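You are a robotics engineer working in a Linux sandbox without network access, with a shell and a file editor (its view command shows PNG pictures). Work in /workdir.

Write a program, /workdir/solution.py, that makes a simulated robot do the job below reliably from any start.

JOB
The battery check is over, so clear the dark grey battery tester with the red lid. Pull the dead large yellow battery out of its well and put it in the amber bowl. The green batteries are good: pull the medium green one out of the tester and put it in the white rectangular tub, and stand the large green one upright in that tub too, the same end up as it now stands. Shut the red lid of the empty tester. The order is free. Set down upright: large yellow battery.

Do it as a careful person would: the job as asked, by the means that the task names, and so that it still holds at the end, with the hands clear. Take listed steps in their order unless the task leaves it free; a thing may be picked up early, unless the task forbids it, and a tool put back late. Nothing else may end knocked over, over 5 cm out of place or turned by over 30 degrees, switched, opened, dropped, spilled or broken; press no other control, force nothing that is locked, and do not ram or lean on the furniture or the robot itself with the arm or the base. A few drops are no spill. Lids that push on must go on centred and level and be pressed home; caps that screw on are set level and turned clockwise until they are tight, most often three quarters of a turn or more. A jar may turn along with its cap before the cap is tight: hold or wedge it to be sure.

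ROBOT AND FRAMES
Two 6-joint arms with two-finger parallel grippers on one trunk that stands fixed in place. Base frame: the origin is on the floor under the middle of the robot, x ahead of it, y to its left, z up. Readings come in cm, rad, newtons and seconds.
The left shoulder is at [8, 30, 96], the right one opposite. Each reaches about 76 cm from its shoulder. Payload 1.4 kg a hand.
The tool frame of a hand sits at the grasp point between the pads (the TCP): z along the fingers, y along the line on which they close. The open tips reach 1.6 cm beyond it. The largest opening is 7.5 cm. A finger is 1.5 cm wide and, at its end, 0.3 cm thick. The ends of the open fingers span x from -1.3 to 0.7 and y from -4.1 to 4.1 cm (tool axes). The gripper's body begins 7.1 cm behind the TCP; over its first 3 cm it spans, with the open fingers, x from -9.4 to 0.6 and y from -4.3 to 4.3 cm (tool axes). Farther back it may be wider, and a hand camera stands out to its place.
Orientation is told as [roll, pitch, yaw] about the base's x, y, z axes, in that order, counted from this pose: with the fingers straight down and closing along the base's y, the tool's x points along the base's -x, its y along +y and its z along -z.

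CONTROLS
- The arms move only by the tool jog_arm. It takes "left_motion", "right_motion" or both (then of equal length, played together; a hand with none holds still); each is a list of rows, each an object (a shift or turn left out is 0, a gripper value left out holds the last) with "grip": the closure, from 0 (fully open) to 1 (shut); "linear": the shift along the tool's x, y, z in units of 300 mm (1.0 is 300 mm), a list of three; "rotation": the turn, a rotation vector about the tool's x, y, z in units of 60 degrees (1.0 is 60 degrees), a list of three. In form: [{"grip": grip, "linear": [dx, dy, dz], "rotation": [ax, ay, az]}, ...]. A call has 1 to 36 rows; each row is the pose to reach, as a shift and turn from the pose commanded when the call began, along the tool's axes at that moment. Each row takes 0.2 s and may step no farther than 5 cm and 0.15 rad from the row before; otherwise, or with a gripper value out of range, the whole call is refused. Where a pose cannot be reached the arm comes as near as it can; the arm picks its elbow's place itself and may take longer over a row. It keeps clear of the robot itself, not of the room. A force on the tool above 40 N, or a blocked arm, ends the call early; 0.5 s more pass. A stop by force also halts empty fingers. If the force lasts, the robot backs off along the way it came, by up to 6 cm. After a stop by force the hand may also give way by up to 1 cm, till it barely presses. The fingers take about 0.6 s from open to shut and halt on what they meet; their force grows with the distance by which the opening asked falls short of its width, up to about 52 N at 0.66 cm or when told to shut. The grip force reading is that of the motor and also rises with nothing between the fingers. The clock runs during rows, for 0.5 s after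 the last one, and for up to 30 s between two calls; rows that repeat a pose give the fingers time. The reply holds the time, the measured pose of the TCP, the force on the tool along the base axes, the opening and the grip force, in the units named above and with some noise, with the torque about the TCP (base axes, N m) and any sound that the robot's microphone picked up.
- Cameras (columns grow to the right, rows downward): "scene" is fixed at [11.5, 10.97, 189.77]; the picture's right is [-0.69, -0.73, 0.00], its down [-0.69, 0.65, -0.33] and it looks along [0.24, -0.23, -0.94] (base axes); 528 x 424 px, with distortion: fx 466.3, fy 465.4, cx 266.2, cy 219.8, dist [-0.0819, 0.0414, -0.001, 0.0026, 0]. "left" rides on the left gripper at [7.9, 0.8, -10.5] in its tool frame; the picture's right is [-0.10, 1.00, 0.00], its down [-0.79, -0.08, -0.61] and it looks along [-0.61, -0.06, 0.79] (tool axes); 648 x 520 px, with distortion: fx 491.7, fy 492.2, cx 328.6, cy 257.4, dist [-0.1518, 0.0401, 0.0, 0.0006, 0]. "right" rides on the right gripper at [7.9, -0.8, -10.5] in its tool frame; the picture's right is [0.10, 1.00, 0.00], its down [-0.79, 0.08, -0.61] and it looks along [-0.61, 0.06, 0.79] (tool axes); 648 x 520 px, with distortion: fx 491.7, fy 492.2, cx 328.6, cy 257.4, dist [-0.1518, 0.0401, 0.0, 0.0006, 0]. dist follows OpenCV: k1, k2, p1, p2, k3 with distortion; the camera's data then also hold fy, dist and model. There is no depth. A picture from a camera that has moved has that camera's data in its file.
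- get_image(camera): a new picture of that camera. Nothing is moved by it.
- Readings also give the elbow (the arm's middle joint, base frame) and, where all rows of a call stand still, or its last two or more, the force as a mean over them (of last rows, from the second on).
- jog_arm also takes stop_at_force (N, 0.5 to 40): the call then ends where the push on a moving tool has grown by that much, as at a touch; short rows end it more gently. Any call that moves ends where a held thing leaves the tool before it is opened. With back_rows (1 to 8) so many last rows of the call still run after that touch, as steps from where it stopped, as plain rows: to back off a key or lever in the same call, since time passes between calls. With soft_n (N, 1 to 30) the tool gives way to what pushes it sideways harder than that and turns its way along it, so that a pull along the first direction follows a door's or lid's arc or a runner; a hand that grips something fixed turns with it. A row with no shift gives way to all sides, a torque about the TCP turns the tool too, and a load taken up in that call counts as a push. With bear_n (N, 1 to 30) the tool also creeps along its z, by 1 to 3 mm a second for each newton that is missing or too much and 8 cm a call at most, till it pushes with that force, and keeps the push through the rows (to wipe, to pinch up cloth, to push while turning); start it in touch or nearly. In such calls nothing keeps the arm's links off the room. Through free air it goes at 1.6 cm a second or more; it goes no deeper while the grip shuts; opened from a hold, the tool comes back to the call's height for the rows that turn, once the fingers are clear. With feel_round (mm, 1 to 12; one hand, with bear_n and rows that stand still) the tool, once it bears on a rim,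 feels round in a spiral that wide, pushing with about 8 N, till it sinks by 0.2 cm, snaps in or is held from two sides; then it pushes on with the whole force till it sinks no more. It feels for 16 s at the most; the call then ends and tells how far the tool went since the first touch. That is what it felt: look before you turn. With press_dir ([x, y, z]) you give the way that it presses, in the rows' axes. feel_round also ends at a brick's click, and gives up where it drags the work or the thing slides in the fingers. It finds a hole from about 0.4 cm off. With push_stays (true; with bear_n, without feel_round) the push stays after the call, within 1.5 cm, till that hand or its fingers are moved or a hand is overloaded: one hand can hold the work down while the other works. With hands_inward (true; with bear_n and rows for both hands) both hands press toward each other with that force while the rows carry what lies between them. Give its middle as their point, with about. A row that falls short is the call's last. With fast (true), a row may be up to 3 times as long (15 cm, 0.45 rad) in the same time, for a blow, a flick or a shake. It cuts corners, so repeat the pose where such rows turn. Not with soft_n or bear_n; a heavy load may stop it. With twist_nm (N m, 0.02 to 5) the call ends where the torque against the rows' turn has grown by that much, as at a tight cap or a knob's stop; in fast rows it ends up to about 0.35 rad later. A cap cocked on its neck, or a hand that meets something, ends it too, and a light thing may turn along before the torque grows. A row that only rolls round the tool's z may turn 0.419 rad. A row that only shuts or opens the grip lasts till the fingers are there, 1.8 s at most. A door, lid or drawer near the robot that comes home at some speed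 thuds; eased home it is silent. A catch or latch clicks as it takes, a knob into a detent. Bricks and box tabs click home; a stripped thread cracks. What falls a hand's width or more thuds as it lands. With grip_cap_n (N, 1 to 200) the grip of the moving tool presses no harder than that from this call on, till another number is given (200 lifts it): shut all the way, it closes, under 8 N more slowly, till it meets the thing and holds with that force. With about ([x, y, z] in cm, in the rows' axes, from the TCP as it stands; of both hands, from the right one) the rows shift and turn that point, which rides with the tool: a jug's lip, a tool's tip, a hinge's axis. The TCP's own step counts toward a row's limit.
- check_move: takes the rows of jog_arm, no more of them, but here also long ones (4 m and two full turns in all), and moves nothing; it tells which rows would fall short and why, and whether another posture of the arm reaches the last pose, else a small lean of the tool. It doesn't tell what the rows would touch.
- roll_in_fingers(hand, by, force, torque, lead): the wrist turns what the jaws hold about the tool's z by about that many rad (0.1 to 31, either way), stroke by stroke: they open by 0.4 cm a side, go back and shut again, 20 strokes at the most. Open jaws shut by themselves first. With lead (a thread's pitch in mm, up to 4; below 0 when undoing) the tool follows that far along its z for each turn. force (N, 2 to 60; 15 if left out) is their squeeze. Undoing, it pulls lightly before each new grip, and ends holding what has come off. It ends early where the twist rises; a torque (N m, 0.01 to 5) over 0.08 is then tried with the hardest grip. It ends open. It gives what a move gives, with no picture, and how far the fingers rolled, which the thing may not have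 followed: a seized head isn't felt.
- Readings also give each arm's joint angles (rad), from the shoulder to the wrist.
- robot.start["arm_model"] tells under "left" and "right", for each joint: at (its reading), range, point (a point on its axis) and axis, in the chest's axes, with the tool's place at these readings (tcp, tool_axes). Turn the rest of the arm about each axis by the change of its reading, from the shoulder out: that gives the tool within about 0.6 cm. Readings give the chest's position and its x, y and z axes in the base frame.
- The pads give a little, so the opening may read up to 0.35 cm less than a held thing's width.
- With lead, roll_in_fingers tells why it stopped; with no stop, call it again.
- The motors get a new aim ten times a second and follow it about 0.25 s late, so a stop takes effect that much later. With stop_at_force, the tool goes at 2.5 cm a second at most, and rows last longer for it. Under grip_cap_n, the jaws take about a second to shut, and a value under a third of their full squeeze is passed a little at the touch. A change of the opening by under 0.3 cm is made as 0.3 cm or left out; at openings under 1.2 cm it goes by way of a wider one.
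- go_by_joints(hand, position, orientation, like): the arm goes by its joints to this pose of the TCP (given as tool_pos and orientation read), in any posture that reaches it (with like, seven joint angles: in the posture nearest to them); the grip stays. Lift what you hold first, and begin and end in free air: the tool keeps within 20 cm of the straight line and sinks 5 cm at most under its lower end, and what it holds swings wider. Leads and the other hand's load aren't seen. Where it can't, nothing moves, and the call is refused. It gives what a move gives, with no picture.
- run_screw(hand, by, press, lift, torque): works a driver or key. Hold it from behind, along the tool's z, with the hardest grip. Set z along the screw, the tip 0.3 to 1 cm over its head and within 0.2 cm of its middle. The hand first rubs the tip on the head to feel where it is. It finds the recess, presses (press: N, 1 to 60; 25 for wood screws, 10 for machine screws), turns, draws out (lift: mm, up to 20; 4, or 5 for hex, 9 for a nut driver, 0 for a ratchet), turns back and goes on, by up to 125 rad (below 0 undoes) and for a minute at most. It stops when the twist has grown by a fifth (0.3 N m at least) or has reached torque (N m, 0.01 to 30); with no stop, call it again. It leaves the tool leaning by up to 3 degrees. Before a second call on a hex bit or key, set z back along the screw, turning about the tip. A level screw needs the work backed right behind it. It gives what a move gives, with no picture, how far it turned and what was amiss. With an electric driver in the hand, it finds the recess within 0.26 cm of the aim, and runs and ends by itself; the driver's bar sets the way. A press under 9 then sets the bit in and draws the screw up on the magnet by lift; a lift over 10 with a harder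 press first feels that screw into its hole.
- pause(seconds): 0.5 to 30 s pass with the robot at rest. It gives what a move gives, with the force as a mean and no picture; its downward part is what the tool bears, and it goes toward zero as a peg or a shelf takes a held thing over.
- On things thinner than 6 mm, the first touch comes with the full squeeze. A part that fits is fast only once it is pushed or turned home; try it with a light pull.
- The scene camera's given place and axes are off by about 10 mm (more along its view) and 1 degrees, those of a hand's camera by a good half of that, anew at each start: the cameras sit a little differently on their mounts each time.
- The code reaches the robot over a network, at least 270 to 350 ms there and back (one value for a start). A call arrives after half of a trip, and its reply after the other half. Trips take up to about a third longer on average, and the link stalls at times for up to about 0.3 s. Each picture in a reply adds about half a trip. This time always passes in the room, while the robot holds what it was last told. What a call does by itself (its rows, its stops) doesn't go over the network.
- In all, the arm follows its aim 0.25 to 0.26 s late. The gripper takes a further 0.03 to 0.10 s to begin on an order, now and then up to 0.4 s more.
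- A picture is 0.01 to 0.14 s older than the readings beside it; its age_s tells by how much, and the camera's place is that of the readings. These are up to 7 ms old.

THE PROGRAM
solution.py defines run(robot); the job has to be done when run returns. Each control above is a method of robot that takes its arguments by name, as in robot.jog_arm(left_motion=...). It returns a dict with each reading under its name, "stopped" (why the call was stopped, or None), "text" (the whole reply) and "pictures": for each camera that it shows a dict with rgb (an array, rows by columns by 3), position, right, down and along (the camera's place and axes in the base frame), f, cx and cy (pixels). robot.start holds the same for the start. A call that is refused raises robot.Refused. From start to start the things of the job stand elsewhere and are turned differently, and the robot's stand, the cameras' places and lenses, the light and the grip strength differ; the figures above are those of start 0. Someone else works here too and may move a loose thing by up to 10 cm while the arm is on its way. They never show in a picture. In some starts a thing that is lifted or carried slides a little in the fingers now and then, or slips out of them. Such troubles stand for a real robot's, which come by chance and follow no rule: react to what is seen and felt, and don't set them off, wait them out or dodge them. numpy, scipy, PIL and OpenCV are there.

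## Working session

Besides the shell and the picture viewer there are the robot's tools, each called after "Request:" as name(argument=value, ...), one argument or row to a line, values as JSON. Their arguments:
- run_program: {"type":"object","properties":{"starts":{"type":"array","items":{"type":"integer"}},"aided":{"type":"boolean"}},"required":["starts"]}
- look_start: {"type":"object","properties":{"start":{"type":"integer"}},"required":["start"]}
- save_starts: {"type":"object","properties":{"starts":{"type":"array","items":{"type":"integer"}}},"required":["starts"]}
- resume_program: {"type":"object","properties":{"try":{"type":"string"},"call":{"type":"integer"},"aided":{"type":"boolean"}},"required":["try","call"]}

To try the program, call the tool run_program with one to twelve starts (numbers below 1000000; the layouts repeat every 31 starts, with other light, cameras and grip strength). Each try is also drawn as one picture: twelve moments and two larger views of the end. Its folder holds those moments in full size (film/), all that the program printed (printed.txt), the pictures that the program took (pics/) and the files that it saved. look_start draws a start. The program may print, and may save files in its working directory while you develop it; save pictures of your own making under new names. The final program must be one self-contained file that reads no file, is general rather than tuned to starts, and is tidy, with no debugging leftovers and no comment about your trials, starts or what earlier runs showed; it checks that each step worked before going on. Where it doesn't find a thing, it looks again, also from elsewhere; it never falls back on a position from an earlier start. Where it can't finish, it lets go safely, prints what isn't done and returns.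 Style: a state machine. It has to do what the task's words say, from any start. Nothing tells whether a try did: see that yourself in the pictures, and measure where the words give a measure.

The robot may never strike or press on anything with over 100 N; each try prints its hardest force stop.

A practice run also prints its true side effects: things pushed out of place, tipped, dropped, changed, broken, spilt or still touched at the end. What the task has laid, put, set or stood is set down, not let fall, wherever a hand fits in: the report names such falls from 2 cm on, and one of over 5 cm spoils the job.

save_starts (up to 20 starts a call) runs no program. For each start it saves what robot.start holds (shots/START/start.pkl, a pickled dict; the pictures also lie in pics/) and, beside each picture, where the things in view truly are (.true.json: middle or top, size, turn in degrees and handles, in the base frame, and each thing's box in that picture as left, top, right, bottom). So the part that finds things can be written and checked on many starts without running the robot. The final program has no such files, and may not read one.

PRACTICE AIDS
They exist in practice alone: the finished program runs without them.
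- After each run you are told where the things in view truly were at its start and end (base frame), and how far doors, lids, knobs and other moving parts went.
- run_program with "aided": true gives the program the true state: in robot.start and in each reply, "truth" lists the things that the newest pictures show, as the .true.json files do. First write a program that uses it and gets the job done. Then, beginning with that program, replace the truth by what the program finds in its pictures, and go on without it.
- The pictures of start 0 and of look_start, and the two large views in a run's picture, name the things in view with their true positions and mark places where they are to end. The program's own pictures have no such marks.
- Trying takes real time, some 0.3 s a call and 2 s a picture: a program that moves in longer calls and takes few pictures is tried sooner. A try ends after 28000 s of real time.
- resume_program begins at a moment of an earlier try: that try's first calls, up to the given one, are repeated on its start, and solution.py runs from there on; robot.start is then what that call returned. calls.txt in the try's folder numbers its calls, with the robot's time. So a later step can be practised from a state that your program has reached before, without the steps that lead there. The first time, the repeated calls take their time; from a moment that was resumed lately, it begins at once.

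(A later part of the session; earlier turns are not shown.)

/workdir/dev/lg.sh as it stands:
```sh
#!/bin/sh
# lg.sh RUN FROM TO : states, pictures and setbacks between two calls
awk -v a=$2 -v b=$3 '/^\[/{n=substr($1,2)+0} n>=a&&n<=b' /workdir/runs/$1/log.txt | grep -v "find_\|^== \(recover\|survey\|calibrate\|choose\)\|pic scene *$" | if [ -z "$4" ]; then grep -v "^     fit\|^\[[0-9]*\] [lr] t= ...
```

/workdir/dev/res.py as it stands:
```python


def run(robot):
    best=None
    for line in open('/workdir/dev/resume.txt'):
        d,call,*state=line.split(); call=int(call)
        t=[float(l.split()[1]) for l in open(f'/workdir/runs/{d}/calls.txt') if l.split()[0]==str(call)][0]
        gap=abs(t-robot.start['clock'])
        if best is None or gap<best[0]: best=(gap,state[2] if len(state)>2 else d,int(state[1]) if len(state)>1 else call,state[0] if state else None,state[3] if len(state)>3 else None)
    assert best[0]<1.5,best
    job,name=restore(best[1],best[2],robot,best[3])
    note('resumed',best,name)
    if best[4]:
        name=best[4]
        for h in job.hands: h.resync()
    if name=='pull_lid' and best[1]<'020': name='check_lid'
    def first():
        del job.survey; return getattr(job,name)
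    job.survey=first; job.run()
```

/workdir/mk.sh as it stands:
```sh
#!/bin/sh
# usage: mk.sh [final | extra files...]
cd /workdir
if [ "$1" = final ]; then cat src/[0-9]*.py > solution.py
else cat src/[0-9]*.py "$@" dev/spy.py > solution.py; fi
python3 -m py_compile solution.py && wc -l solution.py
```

```bash
cd /workdir && cat src/60_plan.py
```

```text
# ---------------------------------------------------------------- planning

Grasp = namedtuple("Grasp", "cost hand axes kind opening push run_up higher", defaults=[None] * 6 + [0])
Spot = namedtuple("Spot", "cost point is_home")
Way = namedtuple("Way", "cost axes axis")
Place = namedtuple("Place", "cost spot way")


def hand_spheres(opening):
    """Spheres (x, y, z, radius in the tool frame) that cover the fingers, the gripper and its camera."""
    half = opening / 2
    finger = np.array([[0.2, half + 0.1, 1.3, 0.4], [0.1, half + 0.3, -1, 0.6], [-1.5, half + 0.3, -1, 0.6],
                       [-0.3, half + 0.8, -3, 1.0], [-0.6, half + 1.2, -5, 1.3], [-4, half + 1.2, -5, 1.3],
                       [-1.4, 3, -9, 2.1], [-7.4, 3, -9, 2.1]])
    return np.vstack([finger, finger * [1, -1, 1, 1], [[8.6, 0, -11.4, 2.2], [4, 0, -11.5, 1.2]]])


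def attitudes(sides, rolls):
    """Axes of a tool that works straight ahead of its arm, from these angles of the wrist, each with its cost."""
    return [(0.8 * abs(side) + 0.3 * abs(roll) + 1.5 * abs(tilt - 35 * DEG),
             tool_axes(0, tilt) @ rot([side, 0, 0]) @ rot(roll * UP))
            for tilt, side, roll in product(np.arange(0, 66, 5) * DEG, np.array(sides) * DEG, np.array(rolls) * DEG)]


def by_cost(options):
    return sorted(options, key=lambda option: option.cost)


def cheapest(options, complete, best):
    """The best of the options once each has the rest of its cost added, unless none beats the best so far."""
    for option in by_cost(options):
        if option.cost < best.cost:
            best = by_cost([best, complete(option)])[0]
    return best


def gripped(held, kind):
    """A battery's pose in the tool frame once the closing fingers have centred it and turned it square."""
    axis = held.R[:, 2]
    square = axis * ([0, 1, 0] if kind == "ends" else [1, 0, 1])
    return Pose(held.p * [1, 0, 1], rot(between(axis, square)) @ held.R)


def standing_tilt(axis):
    """The tilt of the tool at which this axis, given in the tool frame, points straight up."""
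    return np.arctan2(-axis[0], -axis[2])


class Planner:
    """Chooses a grasp, the spot where the battery is set down, and the way there.

    A battery on its end is taken by its "top". A fallen one that lies across the arm is taken by its "neck" with
    the wrist rolled over, so that it can be turned upright. Otherwise it is taken by its "side" or its "ends" and
    laid down anew, or the fingertips "rake" it out into the open first.
    """

    TILTS = np.r_[15, 20, 25, np.arange(30, 69, 2.5)] * DEG
    TURNS = np.array([0, -10, 10, -20, 20, -30, 30, -40, 40]) * DEG
    DEPTH, SHORT, PAD, ROLL, SLIDE = 1.5, 0.3, 0.85, 4.5, 8
    OVER_RIM, HOVER = 1.8, 1.5
    DETOURS = ((0, 0), (4, 0), (0, 6), (4, 6), (4, 12))
    RISES = [0 * UP] + [rise * np.array(where) for rise in (2.5, 5, 9)
                        for where in ((1, 0, 0), (0, 1, 0), (1, 1, 0), (1, 1, 1))]
    RELAY_COST, RAKE_COST, HOPELESS = 3, 3, 40

    def __init__(self, hands, scene):
        self.hands, self.scene, self.tried = hands, scene, []
        self.attitudes = attitudes(range(-40, 41, 10), range(-108, 109, 12))
        self.rakes = attitudes((-20, 0, 20), range(-90, 91, 30))

    def rooms(self, hand, stops, cell, held=None):
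        """The room that the arm, with the battery if it is held, has at each (pose, opening)."""
        points = []
        for pose, opening in stops:
            spheres = hand_spheres(opening)
            if held:
                spheres = np.vstack([spheres, np.c_[held.outer(cell.rims), np.zeros(len(cell.rims))]])
            points.append(np.vstack([pose.outer(spheres[:, :3]), hand.arm.forearm(pose)]))
        points, forearm = np.array(points), (0, len(points[0]) - len(spheres))
        over_floor = points[..., 2] - self.scene.floor_at(points) + np.pad(2 * (spheres[:, 2] > -4), forearm)
        radii = np.pad(spheres[:, 3], forearm, constant_values=3.5)
        return (np.minimum(self.scene.room(points, cell), over_floor) - radii).min(1)

    def cost(self, hand, stops, cell, may_graze=False):
        margin = hand.margin(*[pose for pose, _ in stops])
        if margin < 0.4:
            return np.inf
        room = self.rooms(hand, stops, cell).min()
        touch = 0 if may_graze else max(0, -0.8 - room)
        return 0.5 * max(0, 2.5 - margin) + 2 * max(0, 1 - room) + 10 * max(0, -room) + 40 * touch

    # ---- taking hold

    def tip_room(self, cell, grasp):
        """How far behind the axis of a fallen battery the TCP has to stay for the fingertips to clear the floor."""
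        dip = np.abs(grasp.axes[2]) @ [0.65, grasp.opening / 2 + 0.27, 1.6]
        height = cell.height(cell.pose) + (grasp.kind == "neck") * self.DEPTH * cell.pose.R[2, 2]
        return max(self.PAD, (dip + 0.25 - height) / -grasp.axes[2, 2])

    def approach(self, cell, grasp):
        """Poses to pause just before the battery, and to grip it."""
        axes, middle = grasp.axes, cell.pose.p
        if grasp.kind == "top":
            grip = Pose(middle + (cell.length / 2 - self.DEPTH + grasp.higher) * UP - self.SHORT * ahead(axes), axes)
            return grip.shifted(2 * self.scene.is_by_wall(cell) * UP - 3.6 * ahead(axes)), grip
        if grasp.kind == "rake":
            way = unit(grasp.push)
            behind = grasp.run_up + (cell.length / 2 if abs(way @ cell.pose.R[:, 2]) > 0.5 else cell.radius)
            tip = middle - behind * way + (cell.radius - 1.6 + 0.65 * abs(axes[2, 0])) * UP
            grip = Pose(tip - 1.6 * axes[:, 2], axes)
            return grip.shifted(3 * UP), grip
        point = cell.pose.outer((grasp.kind == "neck") * (cell.length / 2 - self.DEPTH) * UP)
        grip = Pose(point - self.tip_room(cell, grasp) * axes[:, 2], axes)
        return grip.shifted(without(1.5 * UP, axes[:, 1]) - 2 * axes[:, 2]), grip

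    def outlook(self, cell, grasp):
        """The pose from which the hand has a look at the battery before it goes near."""
        out = heading(grasp.hand.radial(cell.pose.p))
        tilt = np.arctan2(grasp.axes[:, 2] @ out, -grasp.axes[2, 2])
        axes = rot(np.clip(tilt - 42 * DEG, -15 * DEG, 14 * DEG) * np.cross(UP, out)) @ grasp.axes
        look = Pose(cell.pose.p - axes @ [-2.5, 0, 11.5], axes)
        return look.shifted(max(0, COUNTER + 9 - look.p[2]) * UP)

    def rate(self, cell, grasp):
        """The grasp with the cost of its reach and room added. Nothing else may come between the closing fingers."""
        before, grip = self.approach(cell, grasp)
        if grasp.cost == np.inf or grasp.hand.margin(grip) < 0.4:
            return grasp._replace(cost=np.inf)
        stops = [(self.outlook(cell, grasp), grasp.opening), (before, grasp.opening)]
        if grasp.kind == "rake":
            stops += [(grip.shifted(share * grasp.push), 0) for share in ((grasp.run_up < 0) / 4, 0.5, 1)]
        else:
            shut = cell.span(grasp.kind)
            stops += [(pose, grasp.opening) for pose in before.steps_to(grip, 1.1, 1)]
            stops += [(grip, (grasp.opening + shut) / 2), (grip.shifted(3 * UP), shut)]
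        return grasp._replace(cost=grasp.cost + self.cost(grasp.hand, stops, cell, grasp.kind == "rake"))

    def well_cost(self, cell, yaw):
        """The fingers pass best between two batteries when the neighbour lies a little farther off."""
        turn = wrap(yaw - bearing(self.scene.tester.pose.R[:, 0]))
        for other in self.scene.others(cell):
            if other.in_well:
                away = turn * np.sign(other.well[1] - cell.well[1]) / DEG
                return (away - 8) ** 2 / 400 if -16 < away < 30 else np.inf
        return (turn / DEG) ** 2 / 1500 if abs(turn) < 36 * DEG else np.inf

    def standing_grasps(self, cell, hand):
        """The best grasp at each tilt of the tool. By a wall, the fingers may take hold higher up to clear it."""
        radial, heights = hand.radial(cell.pose.p), (0, 0.9) if self.scene.is_by_wall(cell) else (0,)
        if cell.in_well:
            gap = 0.8 if any(other.in_well for other in self.scene.others(cell)) else 1.4
        else:
            gap = 0.8 if self.scene.room(cell.pose.outer(cell.rims[2::3]), cell).min() < 1.5 else 2.6
        costs = [0.8 * abs(turn) + (self.well_cost(cell, radial + turn) if cell.in_well else 0) for turn in self.TURNS]
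        return [cheapest([Grasp(cost + abs(tilt - 45 * DEG) + 2 * higher, hand, tool_axes(radial + turn, tilt),
                                "top", 2 * cell.radius + gap, higher=higher)
                          for (turn, cost), higher in product(zip(self.TURNS, costs), heights)],
                         partial(self.rate, cell), Grasp(np.inf)) for tilt in self.TILTS]

    def fallen_grasps(self, cell, hand):
        """All ways to take or rake a fallen battery, not yet rated."""
        axis, facing, grasps = cell.pose.R[:, 2], rot(hand.radial(cell.pose.p) * UP), []
        detour = 3 * ramp(hand.distance(self.scene.home(cell).pose.p), 58, 68)
        for cost, axes in self.attitudes:
            axes = facing @ axes
            skew, tilt = np.arcsin(min(1, abs(axis @ axes[:, 1]))), standing_tilt(axis @ axes)
            cost += (6 if lies(cell.pose) else 1) * axes[2, 1] ** 2 + 6 * cell.upright + detour
            if skew > 78 * DEG:
                grasps.append(Grasp(cost + 1 + 30 * np.cos(skew) ** 2, hand, axes, "ends", FULL_OPENING))
            for dislike, gap in ((0, 1.6), (1.5, 0.8)) if skew < 28 * DEG else ():
                side = Grasp(cost + dislike + 8 * skew ** 2, hand, axes, "side",
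                             (2 * cell.radius + 2 * np.sin(skew)) / np.cos(skew) + gap)
                grasps.append(side)
                if cell.upright and 25 * DEG < tilt < 78 * DEG and skew < 20 * DEG:
                    grasps.append(side._replace(kind="neck", cost=side.cost - 6 + 6 * max(0, tilt - 55 * DEG)))
        return [grasp for grasp in grasps if self.tip_room(cell, grasp) < 1.25]

    def cost_after(self, cell, push):
        """What it will cost to take a fallen battery once it has been pushed so."""
        start, axis = cell.pose, cell.pose.R[:, 2]
        middle = np.r_[(start.p + push)[:2], self.scene.floor_at(start.p + push) + cell.radius]
        cell.pose = Pose(middle, rot(between(axis, axis * [1, 1, 0])) @ start.R)
        cramping = max(0, 2 - self.scene.room(cell.pose.outer(cell.rims), cell).min())
        rake_on = 13 + cramping + 0.5 * max(0, min(hand.distance(middle) for hand in self.hands) - 58)
        grasps = [grasp for hand in self.hands for grasp in self.fallen_grasps(cell, hand)]
        cost = cheapest(grasps, partial(self.rate, cell), Grasp(rake_on)).cost
        cell.pose = start
        return cost

    def rake_strokes(self, cell):
        """All ways, not yet rated, to roll or slide a fallen battery until it more than grazes something.

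        The fingertips come down behind it or, with a run-up below zero, on its flank.
        """
        scene, core, strokes = self.scene, cell.pose.outer(cell.core), []
        across, tightest = unit(np.cross(UP, cell.pose.R[:, 2])), min(scene.room(core, cell).min(), cell.radius) - 0.6
        ways = [(across, self.ROLL, 0)] + [(np.cross(UP, across), self.SLIDE, 1)] * int(lies(cell.pose))
        for (way, most, dislike), side in product(ways, (-1, 1)):
            pushes = np.arange(0, most + 0.1, 0.5)[:, None] * side * way
            *_, push = takewhile(lambda push: scene.room(core + push, cell).min() + norm(push) / 4 > tightest, pushes)
            if norm(push) > 1.7 and scene.is_counter(cell.pose.p + push):
                dislike += self.RAKE_COST + self.cost_after(cell, push)
                strokes += [Grasp(cost + dislike + 2 * (run_up < 0), hand, rot(hand.radial(cell.pose.p) * UP) @ axes,
                                  "rake", 0, push, run_up)
                            for hand, (cost, axes), run_up in product(self.hands, self.rakes, (1.0, -0.7))]
        return strokes

    def with_sequel(self, cell, grasp):
        """A grasp by the top with the cost of setting the battery down added. To lay it, a flat grasp is best."""
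        if cell.upright and not stands(cell.pose):
            return grasp._replace(cost=grasp.cost + 25 * max(0, -grasp.axes[2, 2] - 0.5))
        held = gripped(self.approach(cell, grasp)[1].inverse() @ cell.pose, grasp.kind)
        return grasp._replace(cost=grasp.cost + self.best_place(cell, grasp.hand, held, grasp.axes).cost)

    def plan(self, cell, present):
        """The cheapest grasp, or None. The present hand is liked better, and what has failed here before less."""
        failed = [grasp for place, grasp in self.tried if norm(place - cell.pose.p) < 1.5]

        def weighed(grasp):
            alike = [0.7 + 2 * (np.trace(old.axes.T @ grasp.axes) > 2.93) for old in failed if old.kind == grasp.kind]
            return grasp._replace(cost=grasp.cost + sum(alike) + 0.4 * (grasp.hand is not present))

        options, complete = ((self.standing_grasps, self.with_sequel) if on_end(cell.pose)
                             else (self.fallen_grasps, self.rate))
        grasps = [weighed(grasp) for hand in self.hands for grasp in options(cell, hand) if grasp.hand]
        best = cheapest(grasps, partial(complete, cell), Grasp(self.HOPELESS))
        if not on_end(cell.pose) and best.cost > self.RAKE_COST + 2:
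            best = cheapest(map(weighed, self.rake_strokes(cell)), partial(self.rate, cell), best)
        return best if best.hand else None

    # ---- setting down

    def stance(self, cell, held, spot, way):
        """The tool's pose in which the held battery rests on the spot with its axis as the way has it."""
        axes = rot(between(way.axes @ held.R[:, 2], way.axis)) @ way.axes
        return Pose(spot.point + cell.height(Pose(spot.point, axes @ held.R)) * UP - axes @ held.p, axes)

    def place_cost(self, cell, hand, held, spot, way):
        down, opening = self.stance(cell, held, spot, way), cell.release_opening(held)
        margin = hand.margin(down, down.shifted(self.HOVER * UP))
        if margin < 0.1:
            return np.inf
        cost = self.cost(hand, [(down, opening), (hand.within_reach(down.shifted(5 * UP)), opening)], cell)
        cost += 2 * max(0, 1 - margin)
        if cell.upright and way.axis[2] < 0.8:
            neck_room = self.scene.room(spot.point + 4 * way.axis + 2 * UP, cell)
            cost += 6 * spot.is_home + 0.4 * max(0, hand.distance(spot.point) - 51) + max(0, 4 - neck_room)
        return cost

    def elbow_room(self, cell, point):
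        gaps = [norm((other.pose.p - point)[:2]) for other in self.scene.others(cell)]
        return max(0, 7.5 - min(gaps, default=9)) ** 2 / 2

    def home_spots(self, cell, hand):
        """Spots in the battery's home. One that leaves room for another battery is liked better."""
        scene, home, spots = self.scene, self.scene.home(cell), []
        shared = any(other.home == cell.home and not scene.is_done(other) for other in scene.cells if other is not cell)
        for point in home.spots():
            off = home.pose.inner(point)
            cost = 0.6 * max(0, 6 - home.depth(point)) + 0.05 * norm(off[:2]) + self.elbow_room(cell, point)
            if shared:
                cost += max(0, 4 - abs(off[0])) - 0.08 * (point - home.pose.p) @ heading(hand.radial(point)) + 0.5
            spots.append(Spot(cost, point, True))
        return spots

    def relay_spots(self, cell):
        """Free spots on the counter from which the hand on the home's side can take the battery on."""
        scene, spots, detour = self.scene, [], self.RELAY_COST + max(0, cell.times_taken - 4)
        taker = min(self.hands, key=lambda hand: hand.distance(scene.home(cell).pose.p))
        for x, y in product(range(-21, 0, 3), range(-51, 52, 3)):
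            point = np.r_[scene.tester.pose.p[:2] + [x, y], COUNTER]
            room = -max(thing.depth(point) for thing in (scene.tub, scene.bowl, scene.tester))
            if room > 3.5 and (x < -9 or abs(y) < 19) and scene.is_counter(point):
                cost = 0.4 * max(0, 7 - room) + 0.3 * max(0, taker.distance(point) - 54) + 0.02 * abs(y)
                spots.append(Spot(detour + cost + self.elbow_room(cell, point), point, False))
        return spots

    def ways_down(self, cell, held, axes):
        """Ways for a tool straight ahead of its arm to stand the held battery, or else to lay it.

        It may be let go leaning a little. One that has yet to be stood up is laid across the arm.
        """
        axis, ways = unit(held.R[:, 2] * [1, 0, 1]), []
        for end in (1,) if cell.upright else (1, -1):
            tilt = standing_tilt(end * axis)
            for lean, turn in product(np.array([0, 6, 12, 18, -8, -16]) * DEG, np.array([0, -20, 20, -40, 40]) * DEG):
                if 0 < tilt - lean < 70 * DEG and abs(held.R[1, 2]) < 0.5:
                    down = tool_axes(turn, tilt - lean)
                    ways.append(Way(0.8 * abs(turn) + 3 * bool(lean) + 12 * lean ** 2, down, down @ axis))
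        for cost, down in () if ways and abs(axes[2] @ axis) > 0.9 else self.attitudes:
            laid = down @ held.R[:, 2]
            if abs(laid[2]) < 0.3:
                askew = abs(bearing(laid)) - 108 * DEG
                cost += 12 * laid[2] ** 2 + 4 * down[2, 1] ** 2 + cell.upright * (8 + 8 * askew ** 2)
                ways.append(Way(cost, down, laid))
        return by_cost(ways)

    def best_place(self, cell, hand, held, axes):
        """The cheapest spot and way to set down a battery that is held by a tool with these axes."""
        def best_of(spots, best):
            for spot in by_cost(spots):
                facing = rot(hand.radial(spot.point) * UP)
                for way in ways:
                    if spot.cost + way.cost >= best.cost:
                        break
                    way = Way(way.cost, facing @ way.axes, facing @ way.axis)
                    if np.trace(axes.T @ way.axes) > -0.3:
                        cost = spot.cost + way.cost + self.place_cost(cell, hand, held, spot, way)
                        best = by_cost([best, Place(cost, spot, way)])[0]
            return best

        ways = self.ways_down(cell, held, axes)
        at_home = best_of(self.home_spots(cell, hand), Place(self.HOPELESS, None, None))
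        return at_home if at_home.cost < self.RELAY_COST else best_of(self.relay_spots(cell), at_home)

    # ---- carrying

    def route(self, cell, hand, held, down):
        """Poses that take the held battery over its spot with most room, and no higher than is needed."""
        def at_height(pose, rise):
            for _ in range(2):
                lowest = (pose @ held).outer(cell.rims)[:, 2].min()
                pose = hand.within_reach(pose.shifted((rim + self.OVER_RIM + rise - lowest) * UP))
            return pose

        start, rim, routes = hand.goal, COUNTER + self.scene.home(cell).HEIGHT, []
        risen, end = start.p[2] - at_height(start, 0).p[2], at_height(down, 0.6 - self.OVER_RIM)
        for rises, (back, bow), early in product(self.RISES, self.DETOURS, (0, 4)):
            first = at_height(start.shifted(-back * ahead(start.R)), max(rises[0], risen))
            middle = first.toward(end, 0.5)
            middle = at_height(middle.shifted(-bow * heading(hand.radial(middle.p))), rises[1])
            last = at_height(end.toward(middle, early / max(4, norm((middle.p - end.p)[:2]))), rises[2])
            way = [first, middle, last, end]
            poses = [first] + [pose for a, b in zip(way, way[1:]) for pose in a.steps_to(b, 1.5, 0.2)][:-1]
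            rooms = self.rooms(hand, [(pose, hand.width) for pose in poses], cell, held)
            cost = rises @ [0.1, 0.2, 0.3] + 0.1 * (back + bow - early) + 10 * max(0, -hand.margin(*poses))
            routes.append((cost + 2 * (np.maximum(0, 1.1 - rooms) ** 2).sum(), way))
        return min(routes, key=lambda route: route[0])[1]
```

```bash
cd /workdir && cat src/50_scene.py && cat dev/spy.py dev/drop.py
```

```text
# ---------------------------------------------------------------- the scene camera

class SceneView(View):
    """A picture from the fixed camera, in which the arms hide a part."""

    def __init__(self, picture, hands):
        super().__init__(picture)
        mask = np.zeros(self.hidden.shape, np.uint8)
        for hand in hands:
            for centre, radius in hand.body():
                pixels = (radius + (0.7 if hand.calibrated else 2)) * self.focal[0] / self.camera.inner(centre)[2]
                cv2.circle(mask, tuple(int(value) for value in self.project(centre)), int(pixels), 1, -1)
        self.hidden = mask > 0


class Chart:
    """The counter as seen from straight above, true to scale at one height."""

    STEP, BORDER = 0.25, 14

    def __init__(self, view, height, middle=(55, 0), half=(25, 55)):
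        self.places = self.grid(*np.add(half, self.BORDER)) + [middle[0], middle[1], COUNTER + height]
        self.pixels = view.project(self.places).astype(np.float32)
        self.seen = np.float32(view.shows(self.pixels))

    def grid(self, *half):
        x, y = (np.arange(-round(far / self.STEP), round(far / self.STEP) + 1) * self.STEP for far in half)
        return np.stack(np.meshgrid(x, y, [0.0], indexing="ij"), -1)[:, :, 0]

    def draw(self, image):
        return cv2.remap(np.float32(image), self.pixels, None, cv2.INTER_LINEAR)

    def mean(self, layer, kernel):
        """The layer's mean under a kernel that is set on every place. It shrinks where little is seen."""
        kernel = np.float32(kernel / np.abs(kernel).sum())
        total, weight = (cv2.filter2D(np.float32(image), -1, mask, borderType=cv2.BORDER_CONSTANT)
                         for image, mask in ((layer * self.seen, kernel), (self.seen, np.abs(kernel))))
        return total / (0.85 * weight + 0.15)

    def peak(self, score):
        inside = (slice(int(self.BORDER / self.STEP), -int(self.BORDER / self.STEP)),) * 2
        best = np.unravel_index(score[inside].argmax(), score[inside].shape)
        return score[inside][best], np.r_[self.places[inside][best][:2], COUNTER]


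def find_bowl(view, *region):
    """The bowl is an orange disc. Gives how well it shows, and its pose."""
    chart = Chart(view, Bowl.HEIGHT - 0.3, *region)
    radius = norm(chart.grid(12, 12)) - Bowl.RADIUS
    orange = chart.draw(view.maps["orange"])
    rim = chart.mean(orange, (-2 < radius) & (radius < -0.2)) - chart.mean(orange, (0 < radius) & (radius < 1.8))
    score, place = chart.peak(0.7 * rim + 0.3 * chart.mean(orange, radius < 0))
    return score, level(place)


def find_tub(view, *region):
    """The tub is a rectangle of straight edges round a pale, smooth floor. Gives how well it shows, and its pose."""
    chart = Chart(view, Tub.HEIGHT - 0.3, *region)
    light = chart.draw(view.maps["pale"])
    slope = np.gradient(light, axis=0) + 1j * np.gradient(light, axis=1)
    lines = slope ** 2 / (np.abs(slope) ** 2 + 0.02 ** 2)
    grid, options = chart.grid(13, 13), []
    plain = (np.abs(slope) < 0.02) & (light > np.percentile(light, 90) - 0.55)
    batteries = cv2.dilate(chart.draw(view.maps["green"]), np.ones((11, 11), np.uint8)) > 0.5
    floor = chart.mean(plain | batteries, norm(grid) < Tub.HALF[1] - 2)
    for yaw in np.arange(0, 180, 4) * DEG:
        inside = Tub.HALF - np.abs(level(0 * UP, yaw).inner(grid)[..., :2])
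        band = np.exp(-0.5 * ((inside.min(-1) - 0.2) / 0.35) ** 2) * np.sign(inside[..., 1] - inside[..., 0])
        score, place = chart.peak(chart.mean((lines * np.exp(-2j * yaw)).real, band) * ramp(floor, 0, 0.6))
        options.append((score, level(place, yaw)))
    return max(options, key=lambda option: option[0])


def find_tester(view, model, lid, known):
    """The tester is fitted with the middle of its lid on each red patch. Gives how well it shows, and its pose."""
    starts = []
    for pixel, _ in blobs(view, "red", 5, known)[:8]:
        place = view.on_plane(pixel, COUNTER + lid[2])
        for yaw in np.arange(-180, 180, 15) * DEG if place is not None else ():
            guess = level(place - rot(yaw * UP) @ lid, yaw)
            shift, contrast = slide(view, model, guess, 10, 1)
            shifted = view.on_plane(pixel + shift, place[2])
            starts.append((contrast, guess if shifted is None else guess.shifted(shifted - place)))
    spread = spread_of([2, 2, 0], [0, 0, 0.2])
    options = [fit([(view, model)], guess, guess.outer(Tester.MIDDLE), spread, (6, 4, 3, 3))[::-1]
               for _, guess in sorted(starts, key=lambda pair: pair[0])[-4:]]
    return max(options, key=lambda option: option[0], default=(0, None))


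def spot_tester(view, model, lid, known):
    """The same for a hand's picture, whose camera may be tilted otherwise than it is read."""
    starts = []
    for (pixel, _), yaw, error in product(blobs(view, "red", 15, known)[:4], range(-60, 61, 15), (-3, 0, 3)):
        place = view.on_plane(pixel, COUNTER + lid[2] + error)
        if place is not None:
            guess = level(place - rot(yaw * DEG * UP) @ lid, yaw * DEG)
            starts.append((slide(view, model, guess, 48, 4)[1], guess))
    sights = [sight_tester(view, model, guess, 48) for _, guess in sorted(starts, key=lambda pair: pair[0])[-6:]]
    pose, found = max(sights, key=lambda pair: pair[1], default=(ORIGIN, 0))
    pose = pose.turned(between(pose.R[:, 2], UP), view.camera.p)
    return found, level(np.r_[pose.p[:2], COUNTER], bearing(pose.R[:, 0]))


def above_or_beside(height, top, beside):
    """Distance from an upright solid, given the height of a point and how far it is beside the solid."""
    above = height - top
    return np.where((above > 0) & (beside > 0), np.hypot(above, beside), np.maximum(above, beside))


class Scene:
    """What is known of the things on the counter, and how pictures update it."""

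    def __init__(self, robot, hands):
        self.robot, self.hands, self.cells = robot, hands, job_cells()
        self.tester, self.tub, self.bowl = Tester(), Tub(), Bowl()
        self.counter = None

    # ---- what is known

    def home(self, cell):
        return getattr(self, cell.home)

    def others(self, cell):
        return [other for other in self.cells if other is not cell and other.pose is not None]

    def is_done(self, cell):
        """A battery that has slipped into its home is not done: it has yet to be set down."""
        return (cell.set_down and cell.pose is not None and self.home(cell).depth(cell.pose.p) > 0
                and (stands(cell.pose) or not cell.upright))

    def is_by_wall(self, cell):
        """Whether a loose battery is in the tub or the bowl, or close beside one of them."""
        return not cell.in_well and max(home.depth(cell.pose.p) for home in (self.tub, self.bowl)) > -7

    def floor_at(self, points):
        in_bowl = self.bowl.depth(points)
        return (COUNTER + Tub.FLOOR * (self.tub.depth(points) > 0) + 2.5 * (self.tester.depth(points) > 0.5)
                + (Bowl.FLOOR + 3 * ramp(-in_bowl, -5, 0) ** 2) * (in_bowl > Bowl.WALL))

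    def room(self, points, cell):
        """How far the points are from walls, tester and other batteries, less the doubt about their places."""
        high, rooms = points[..., 2] - COUNTER, []
        for home in (self.tub, self.bowl):
            beside = np.abs(home.depth(points) - home.WALL / 2) - home.WALL / 2
            rooms.append(above_or_beside(high, home.HEIGHT, beside) - 0.7)
        for other in self.others(cell):
            if not (other.in_well and cell.in_well):
                local = other.pose.inner(points)
                beside = norm(local[..., :2]) - other.radius
                rooms.append(above_or_beside(np.abs(local[..., 2]), other.length / 2, beside) - 0.4)
        x, y, _ = np.moveaxis(self.tester.pose.inner(points), -1, 0)
        for back, front, wide, top in self.tester.blocks()[:1 if cell.in_well else 3]:
            rooms.append(above_or_beside(high, top, np.max([x - back, front - x, np.abs(y) - wide], 0)) - 0.3)
        return np.min(rooms, 0)

    def is_counter(self, spot):
        """Whether the counter, which is much paler than the floor, reaches well round this spot."""
        view = self.counter
        ring = view.project([spot + far * heading(angle) for far in (3, 5.5) for angle in np.arange(12) * 30 * DEG])
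        pale = np.percentile(view.maps["pale"], 90) - 0.6
        return np.mean(view.shows(ring) & (sample(view.maps["pale"], ring) > pale)) > 0.9

    # ---- the tester, the tub and the bowl

    def look(self):
        return SceneView(self.robot.get_image(camera="scene")["pictures"]["scene"], self.hands)

    def find(self, view, thing, *region):
        if thing is self.tester:
            finder = spot_tester if isinstance(view, HandView) else find_tester
            reddish = [self.bowl] if self.bowl.pose else []
            return max((finder(view, thing.model(self.cells, lid), thing.on_lid(lid, 2.5), reddish)
                        for lid in {thing.lid, Tester.LID_OPEN}), key=lambda option: option[0])
        return (find_tub if thing is self.tub else find_bowl)(view, *region)

    def relocate(self, thing, pose):
        """Give a thing a new pose. The batteries in it go along."""
        for cell in self.cells:
            if thing is self.tester and cell.in_well:
                cell.pose = level(pose.outer(cell.well))
            elif thing is self.home(cell) and self.is_done(cell) and norm(pose.p - thing.pose.p) > 1:
                cell.pose = cell.pose.shifted(pose.p - thing.pose.p)
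        thing.pose = pose

    def survey(self, view, things, strictness=1.0):
        """Find these things anew. Gives those that did not show."""
        missing = []
        for thing in things:
            score, pose = self.find(view, thing)
            if score > strictness * thing.LEAST_SCORE:
                self.relocate(thing, pose)
            else:
                missing.append(thing)
        return missing

    def follow(self, home):
        """Look whether the tub or bowl, which the arm may partly hide, has been moved. If so, take its new place."""
        view = self.look()
        (here, _), (best, pose) = (self.find(view, home, home.pose.p, (far, far)) for far in (1.5, 12))
        moved = best > max(here + 0.15, home.LEAST_SCORE)
        if moved:
            self.relocate(home, pose)
        return moved

    def see_tester(self, view, model=None):
        """Update the tester from a hand's picture. Gives its pose as this picture shows it."""
        model, known = model or self.tester.model(self.cells), self.tester.pose
        pose, found = fit([(view, model)], known, known.outer(Tester.MIDDLE), spread_of([1] * 3, [0.02, 0.02, 0.04]))
        if found < 0.6:
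            pose, found = max((pose, found), sight_tester(view, model, known, 240), key=lambda pair: pair[1])
        if found < 0.5:
            raise Setback("the tester is not where it was")
        upright = level(0 * UP, bearing(pose.R[:, 0]))
        self.tester.pose = upright.shifted(pose.outer(Tester.MIDDLE) - upright.outer(Tester.MIDDLE))
        for cell in self.cells:
            if cell.in_well:
                cell.pose = level(pose.outer(cell.well))
        return pose

    def see_lid(self, view):
        self.tester.lid = lid_angle(view, self.tester, self.see_tester(view, Model(Tester.BODY)))

    # ---- the batteries

    def see_well(self, view, cell):
        """Update the tester, and look whether this battery is in its well."""
        pose = self.see_tester(view)
        cell.in_well = label_share(view, Model(cell.parts(cell.well, "plain") + Tester.BODY), pose, 1) > 0.15
        cell.pose = level(pose.outer(cell.well)) if cell.in_well else None
        return cell.in_well

    def check_well(self, view, cell):
        """Look whether a lost battery has gone back into its well."""
        seat = level(self.see_tester(view).outer(cell.well))
        self.screen(view, cell)
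        pose, found = sight_resting(view, cell, seat, 1)
        if found > 0.5 and norm(pose.p - seat.p) < 0.7 and end_evidence(view, cell, seat) >= 0:
            cell.in_well, cell.pose, cell.sure_of_ends = True, seat, np.inf

    def screen(self, view, cell):
        """Tell the view what may hide a part of this battery."""
        view.screens = [(home.WALLS, home.pose) for home in (self.tub, self.bowl)]
        view.screens += [(self.tester.model([]), self.tester.pose)]
        view.screens += [(other.model, other.pose) for other in self.others(cell)]

    def over_floor(self, cell, pose):
        """How far a battery in this pose is above the nearest height at which it could rest there."""
        floors = self.floor_at(pose.outer(np.vstack([cell.core, cell.rims])))
        return min(pose.p[2] - cell.height(pose) - floors, key=abs)

    def grounded(self, view, cell, pose):
        """From afar, the floor under a lying battery tells more about its distance than its size does."""
        ray = pose.p - view.camera.p
        share = 0.7 if lies(pose) and norm(ray) > 25 else 0
        return pose.shifted(-share * self.over_floor(cell, pose) * ray / min(ray[2], -1))

    def overlaps(self, cell, pose):
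        """Whether a battery in this pose would run through another one."""
        return any(norm(pose.outer(cell.core)[:, None] - other.pose.outer(other.core)).min()
                   < 0.65 * (cell.radius + other.radius) for other in self.others(cell))

    def in_sight(self, view, cell):
        """How much of a battery the view should show."""
        self.screen(view, cell)
        return view.sees(cell.pose.outer(cell.rims)).mean()

    def see_cell(self, view, cell, may_hide=False):
        """Update a battery from a hand's picture. Gives whether it is about where it was, or may be hidden there."""
        place = cell.pose.p
        if cell.in_well:
            there = self.see_well(view, cell)
        else:
            hidden = self.in_sight(view, cell) < 0.4
            pose, found = sight_resting(view, cell, cell.pose, 1.5)
            if may_hide and hidden and found < 0.7:
                return True
            lies_still = lies(pose) and norm(pose.p - place) < 0.7
            there = found > (0.25 if lies_still else 0.4) and abs(self.over_floor(cell, pose)) < 2.5
            cell.pose = self.grounded(view, cell, pose)
            cell.weigh_ends(end_evidence(view, cell, pose))
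        if not there:
            cell.lose(place)
        return there

    def spot(self, view, cell):
        """Search a hand's picture for a lost battery. One that the picture's edge cuts off needs another look.

        A battery that has not been taken yet still has its proper end up.
        """
        self.screen(view, cell)
        for pixel, area in blobs(view, cell.colour, 12, self.others(cell))[:5]:
            middle = view.on_plane(pixel, COUNTER + 2.5)
            if middle is None or norm(middle - view.camera.p) > 60 or view.on_plane(pixel, COUNTER + 7) is None:
                continue
            if 0.15 < area / (2 * cell.radius * cell.label * (view.focal[0] / norm(middle - view.camera.p)) ** 2) < 2.5:
                sights = spot_cell(view, cell, pixel, self.floor_at(middle))
                pose, found = next((sight for sight in sights if not self.overlaps(cell, sight[0])), (None, 0))
                if found > 0.55 and abs(self.over_floor(cell, pose)) < 1.7:
                    cell.last_place = pose.p
                    if view.shows(view.project(pose.outer(cell.rims))).mean() > 0.85:
                        cell.pose = self.grounded(view, cell, pose)
                        cell.weigh_ends(end_evidence(view, cell, pose) + 3 * pose.R[2, 2] * (not cell.times_taken))
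                    return

    def take_stock(self, view):
        """Check the loose batteries that a hand's picture should show, and search it for the lost ones."""
        for cell in self.cells:
            if cell.pose is not None and not cell.in_well:
                if self.in_sight(view, cell) > 0.6 and norm(cell.pose.p - view.camera.p) < 42:
                    self.see_cell(view, cell)
        for cell in self.cells:
            if cell.pose is None:
                self.spot(view, cell)

    def patches(self, cell):
        """Places where the scene camera shows the colour of a lost battery, the likeliest first."""
        view = self.look()
        near = self.tester.pose.p if cell.last_place is None else cell.last_place
        places = [view.on_plane(pixel, COUNTER + cell.radius)
                  for pixel, area in blobs(view, cell.colour, 4, self.others(cell)) if area < 900]
        return sorted((place for place in places if norm(place - near) < 35), key=lambda place: norm(place - near))




# ======== dev harness
import pickle, os, traceback
np.set_printoptions(precision=2, suppress=True, linewidth=200)
_LOG=[]; _N=[0]
def note(*a): print(*a, file=open('log.txt','a'))
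class Spy:
    def __init__(s,r): s.r=r; s.start=r.start; s.Refused=r.Refused; s.truth=r.start.get('truth'); s.clock=0; s.seen=set()
    def __getattr__(s,name):
        def call(**kw):
            rep=getattr(s.r,name)(**kw); _LOG.append((name,{k:v for k,v in kw.items() if 'motion' not in k},rep))
            if rep.get('truth'): s.truth=rep['truth']
            if name=='get_image':
                T=[f"{t['name'].split()[0 if t['name'].endswith('y') else -1]}{t['centre']}"+(f"t{t['tilt']}" if t.get('tilt') else '')+(f"a{t['now']}" if 'now' in t else '') for t in rep.get('truth') or [] if 'batter' in t['name'] or 'bowl' in t['name']]
                T=[t for t in T if t not in s.seen]; s.seen|=set(T)
                note(f"[{len(_LOG)}] pic {kw['camera']}",' '.join(sorted(T)))
            else:
                n='left' if 'left_motion' in kw else 'right'; s.clock=rep['clock']
                extra=[l for l in rep['text'].split('\n') if not l.startswith(('left_','right_','chest','clock')) and 'joints allow' not in l and l.strip()]
                note(f"[{len(_LOG)}] {n[0]} t={rep['clock']:.0f} n={len(kw.get(n+'_motion',[]))} read={np.array(rep[n+'_tool_pos'])} F={np.array(rep[n+'_ft_force'])} w={rep[n+'_width']} gf={rep[n+'_finger_force']}",rep['stopped'] or '',extra or '')
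            return rep
        return call
def _overlay(view,items,txt=''):
    im=(255*(view.picture['rgb']/255.)**0.7).astype(np.uint8)
    for model,pose in items:
        for u in trace(view,model,pose)[1]:
            if np.abs(u).max()<3000: cv2.circle(im,tuple((u*16).astype(int)),16,(0,255,255),-1,cv2.LINE_AA,4)
    if isinstance(view,HandView): im=np.ascontiguousarray(im[::-1,::-1])
    cv2.putText(im,txt,(5,im.shape[0]-10),0,0.8,(255,0,255),2)
    _N[0]+=1; cv2.imwrite(f'o{len(_LOG):03d}_{_N[0]:03d}.jpg',im[...,::-1])
_fit=fit; _Q=[0]
def _show(view,model,P,f):
    _overlay(view,[(model,P)],f'{len(_LOG)} f={f:.2f}'); note(f"     fit {P.p} up={P.R[:,2]} f={f:.2f}",f"tool {view.tool.inner(P.p)}" if hasattr(view,'tool') and norm(view.tool.p-P.p)<4 else '')
def fit(sights,*a,**k):
    P,f=_fit(sights,*a,**k)
    if not _Q[0]: _show(*sights[0],P,f)
    return P,f
_sc=sight_cell
def sight_cell(view,cell,*a,**k):
    _Q[0]=1; P,f=_sc(view,cell,*a,**k); _Q[0]=0; _show(view,cell.model,P,f)
    if hasattr(view,'tool'): _SIGHTS.append(_dumps(dict(n=len(_LOG),camera=view.camera,tool=view.tool,width=view.width,side=view.hand.side,screens=view.screens,cell=cell.name,args=a,pose=P,found=f)))
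    return P,f
def _scored(name):
    f=globals()[name]
    def g(view,*a):
        _Q[0]=1; sc,P=f(view,*a); _Q[0]=0; note(f"     {name} {sc:.2f}",P and P.p[:2],P and round(bearing(P.R[:,0])/DEG)); return sc,P
    globals()[name]=g
for _n in ('find_tub','find_bowl','find_tester'): _scored(_n)
def _noted(cls,name,fmt):
    f=getattr(cls,name) if cls else globals()[name]
    def g(*a,**k):
        r=f(*a,**k); note('    ',name,fmt(r,*a)); return r
    setattr(cls,name,g) if cls else globals().__setitem__(name,g)
_noted(None,'lid_angle',lambda r,*a:round(r/DEG)); _noted(None,'end_evidence',lambda r,*a:round(float(r),2))
_noted(Planner,'route',lambda r,*a:[x.p for x in r]); _noted(Scene,'patches',lambda r,*a:[x[:2] for x in r])
_noted(Planner,'plan',lambda r,s,c,h:(c.name,r and (r.hand.side,r.kind,round(float(r.cost),1))))
import io
_SNAP=[]; _SIGHTS=[]
class _P(pickle.Pickler):
    def persistent_id(s,o):
        if isinstance(o,Spy): return 'ROBOT'
        if isinstance(o,type) and globals().get(o.__name__) is o and o.__name__ not in('Rotation',): return o.__name__
        if isinstance(o,np.ndarray) and o.size>100000 and o.dtype!=np.uint8 and s.lean: return 'BIG'
        if isinstance(o,dict) and 'arm_model' in o and s.lean: return 'BIG'
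def _dumps(o,lean=True):
    b=io.BytesIO(); p=_P(b); p.lean=lean; p.dump(o); return b.getvalue()
_OLD=[False]
class _Old(tuple):
    def __new__(c,*a): return tuple.__new__(c,a)
def _loads(b,robot=None):
    u=pickle.Unpickler(io.BytesIO(b)); u.persistent_load=lambda k: robot if k=='ROBOT' else None if k=='BIG' else _Old if k in('Place','Grasp','Spot','Way') and _OLD[0] else globals()[k]
    return u.load()
def _snap(job):
    c=job.scene.counter; job.scene.counter=None; a=job.planner; job.planner=a.tried
    b=_dumps(job); job.scene.counter=c; job.planner=a; return b
def restore(run_dir,call,robot,state=None):
    """the job as it was at the last state boundary at or before that call"""
    n,name,b=[x for x in pickle.load(open(f'/workdir/runs/{run_dir}/snap.pkl','rb')) if x[0]<=call and state in(None,x[1])][-1]
    _OLD[0]=run_dir<'035'; job=_loads(b,robot); S,L=pickle.load(open(f'/workdir/runs/{run_dir}/log.pkl','rb'))
    job.planner=Planner(job.hands,job.scene); job.__dict__.setdefault('missing',[]); job.scene.bowl.rims=Bowl().rims
    for c in job.cells: c.__dict__.setdefault('times_taken',1); c.core=np.linspace(-UP,UP,5)*(c.length/2-c.radius)
    if _OLD[0]:
        job.grasp=Grasp(0,job.hand,None,'top',5); job.place=None; job.tries.clear(); job.__dict__.setdefault('inspected',[])
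        for c in job.cells: c.__dict__.setdefault('sure_of_ends',np.inf if c.pose is not None else 0); c.__dict__.setdefault('set_down',job.scene.home(c).depth(c.pose.p)>0 if c.pose is not None else False)
    for h in job.hands:
        if 'left_tool_pos' in robot.start: h.reply=robot.start
        elif h.reply is None: h.reply=S
        if n!=call or (robot.start.get('stopped') and h is job.hand): h.resync()
    pics=[e[2] for e in L[:n] if e[0]=='get_image' and e[1]['camera']=='scene']
    if pics: job.scene.counter=View(pics[0]['pictures']['scene'])
    return job,name
def _wrap(name):
    f=getattr(Job,name)
    def g(self):
        _SNAP.append((len(_LOG),name,_snap(self)))
        x=''
        if name=='aim':
            A=self.grasp.axes; x=f"{self.grasp.kind} o{self.grasp.opening:.1f} ru{self.grasp.run_up} push {self.grasp.push} {self.hand.side} t {standing_tilt(self.cell.pose.R[:,2]@A)/DEG:.0f} tilt {np.arccos(-A[2,2])/DEG:.0f} yaw {bearing(A[:,2])/DEG:.0f} slope {np.arcsin(A[2,1])/DEG:.0f} skew {np.arcsin(abs(self.cell.pose.R[:,2]@A[:,1]))/DEG:.0f} at {self.cell.pose.p} up {self.cell.pose.R[:,2]}"
        if name=='lower': x=f"place {self.place.spot.point} axis {self.place.way.axis} c{self.place.cost:.1f} {self.place.spot.is_home} held {self.held.p} {self.held.R[:,2]}"
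        note(f"== {name}",self.cell.name if self.cell else '',x)
        try: return f(self)
        except Setback as e: note('!! SETBACK',name,e); raise
        except Exception as e: note('!! CRASH',name,traceback.format_exc()); raise
    g.__name__=name; setattr(Job,name,g)
import inspect,re
_src=open('/workdir/src/70_job.py').read().split('# ---- states',1)[1]
for _n in re.findall(r'    def (\w+)\(self\):',_src):
    if _n!='let_go': _wrap(_n)
_run=run
def run(robot):
    try: _run(Spy(robot))
    finally: _save(robot)
def _save(robot):
    pickle.dump((robot.start,_LOG),open('log.pkl','wb')); pickle.dump(_SNAP,open('snap.pkl','wb')); pickle.dump(_SIGHTS,open('sights.pkl','wb'))


# ---- practice fixture: stage a fallen battery by opening the fingers on the way
import pickle as _pk
_route=Planner.route; _DROP={}; _RNG=[None]
def _route2(self,cell,hand,held,down):
    way=_route(self,cell,hand,held,down)
    if _RNG[0] is None: _RNG[0]=np.random.default_rng(int(hand.robot.start['pictures']['scene']['rgb'].sum())+SEED)
    g=_RNG[0]
    if _DROP.get(cell.name,0)>=1 or g.random()>(1 if cell.name.startswith('medium') else 0.6): 
        _DROP[cell.name]=1; return way
    _DROP[cell.name]=1
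    poses=[hand.goal]
    for p in way: poses+=poses[-1].steps_to(p,1.5,0.08)
    k=int(len(poses)*g.uniform(0.15,1)); lean=g.uniform(5,30)*DEG*heading(g.uniform(0,6.28))
    last=poses[k].turned(lean,poses[k].p)
    if hand.margin(last)<1: last=poses[k]
    hand.move(*poses[1:k],last)
    note('!! staged drop',cell.name,(hand.pose@held).p)
    hand.grip(6.5); hand.grip(0)
    raise Setback('staged drop')
Planner.route=_route2
SEED=3
```

```bash
cd /workdir && echo "077_start270 77 choose" > dev/resume.txt && ./mk.sh dev/res.py && dev/lg.sh 077_start270 60 100
```

```text
2234 solution.py
[61] pic right large[50.6, 1.7, 97.1]
== carry large green 
!! staged drop large green [ 53.26  -7.48 100.25]
!! SETBACK carry staged drop
[70] pic scene large[55.4, -8.5, 94.4]
== search large green 
     patches []
[73] pic right 
     end_evidence 0.4
== examine large green 
[75] pic right 
     end_evidence 0.14
[77] pic right 
     end_evidence 0.35
     plan ('large green', ('right', 'top', 11.1))
== aim large green top o5.8 ruNone push None right t 45 tilt 45 yaw 52 slope 0 skew 0 at [54.85 -8.05 94.61] up [0. 0. 1.]
[80] pic right 
     end_evidence 0.98
== reach large green 
[87] pic right tub[56.6, -19.4, 93.4]
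[93] pic right tub[56.6, -19.3, 93.4]
[99] pic right tub[56.7, -19.2, 93.4]
```

Request:
resume_program(
  try="077_start270",
  call=77,
  aided=true,
)

```text
start 270: the program ran to its end; ended at 463 s after 174 calls; force stops 0; side effects: none; picture: runs/078_start270/film.png
truly, at the start (base frame, cm): large battery middle [67.0, 18.4, 95.6], turned -90.0 degrees; amber bowl middle [65.7, 34.3, 93.6], turned -100.0 degrees; medium battery middle [67.0, 14.2, 96.2], turned -90.0 degrees; battery tub middle [56.4, -19.6, 93.4], turned 159.0 degrees; large battery middle [47.6, 10.7, 94.4], turned 9.0 degrees; battery tester lid middle [70.4, 15.0, 101.3], turned to 100.0 degrees (shut 0.0, open 100.0); battery tester middle [66.2, 15.0, 95.0], turned -90.0 degrees; headlamp head middle [61.0, -53.9, 95.0], turned to 0.0 degrees (shut 0.0, open 60.0); led candle middle [74.1, 52.4, 99.4], turned 10.0 degrees; headlamp middle [65.4, -54.4, 95.8], turned -96.0 degrees
truly, at the end (base frame, cm): large battery middle [66.5, 33.7, 95.0], turned -75.0 degrees; amber bowl middle [65.7, 34.3, 93.6], turned -100.0 degrees; medium battery middle [53.2, -17.1, 94.3], turned -103.0 degrees; battery tub middle [56.4, -19.6, 93.4], turned 159.0 degrees; large battery middle [60.9, -20.4, 94.8], turned -22.0 degrees; battery tester lid middle [67.3, 15.2, 99.2], turned to -0.0 degrees (shut 0.0, open 100.0); headlamp switch middle [61.7, -54.0, 98.2], slid to -0.0 (shut 0.0, open 0.2); headlamp head middle [61.0, -53.9, 95.0], turned to 0.0 degrees (shut 0.0, open 60.0); tail cap middle [60.5, -70.7, 107.2], turned -160.0 degrees; short flashlight switch middle [59.9, -68.9, 95.8], slid to -0.0 (shut 0.0, open 0.2); headlamp middle [65.4, -54.4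, 95.8], turned -96.0 degrees; short flashlight middle [60.5, -70.7, 98.8], turned -160.0 degrees
truly, parts that move: battery tester lid turns from 0 (shut) to 100 (open) degrees: 100 at the start, -0 to 100 on the way, -0 at the end; headlamp head turns from 0 (shut) to 60 (open) degrees: 0 at the start, 0 to 0 on the way, 0 at the end; two-way radio talk key slides from 0 (shut) to 2 (open) mm: -0 at the start, -0 to -0 on the way, -0 at the end; two-way radio power knob turns from 0 (shut) to 240 (open) degrees: 0 at the start, 0 to 0 on the way, 0 at the end; two-way radio nine key slides from 0 (shut) to 1 (open) mm: -0 at the start, -0 to -0 on the way, -0 at the end; two-way radio eight key slides from 0 (shut) to 1 (open) mm: -0 at the start, -0 to -0 on the way, -0 at the end; two-way radio seven key slides from 0 (shut) to 1 (open) mm: -0 at the start, -0 to -0 on the way, -0 at the end; tap lever turns from 0 (shut) to 35 (open) degrees: 0 at the start, 0 to 0 on the way, 0 at the end
The job is done.
```

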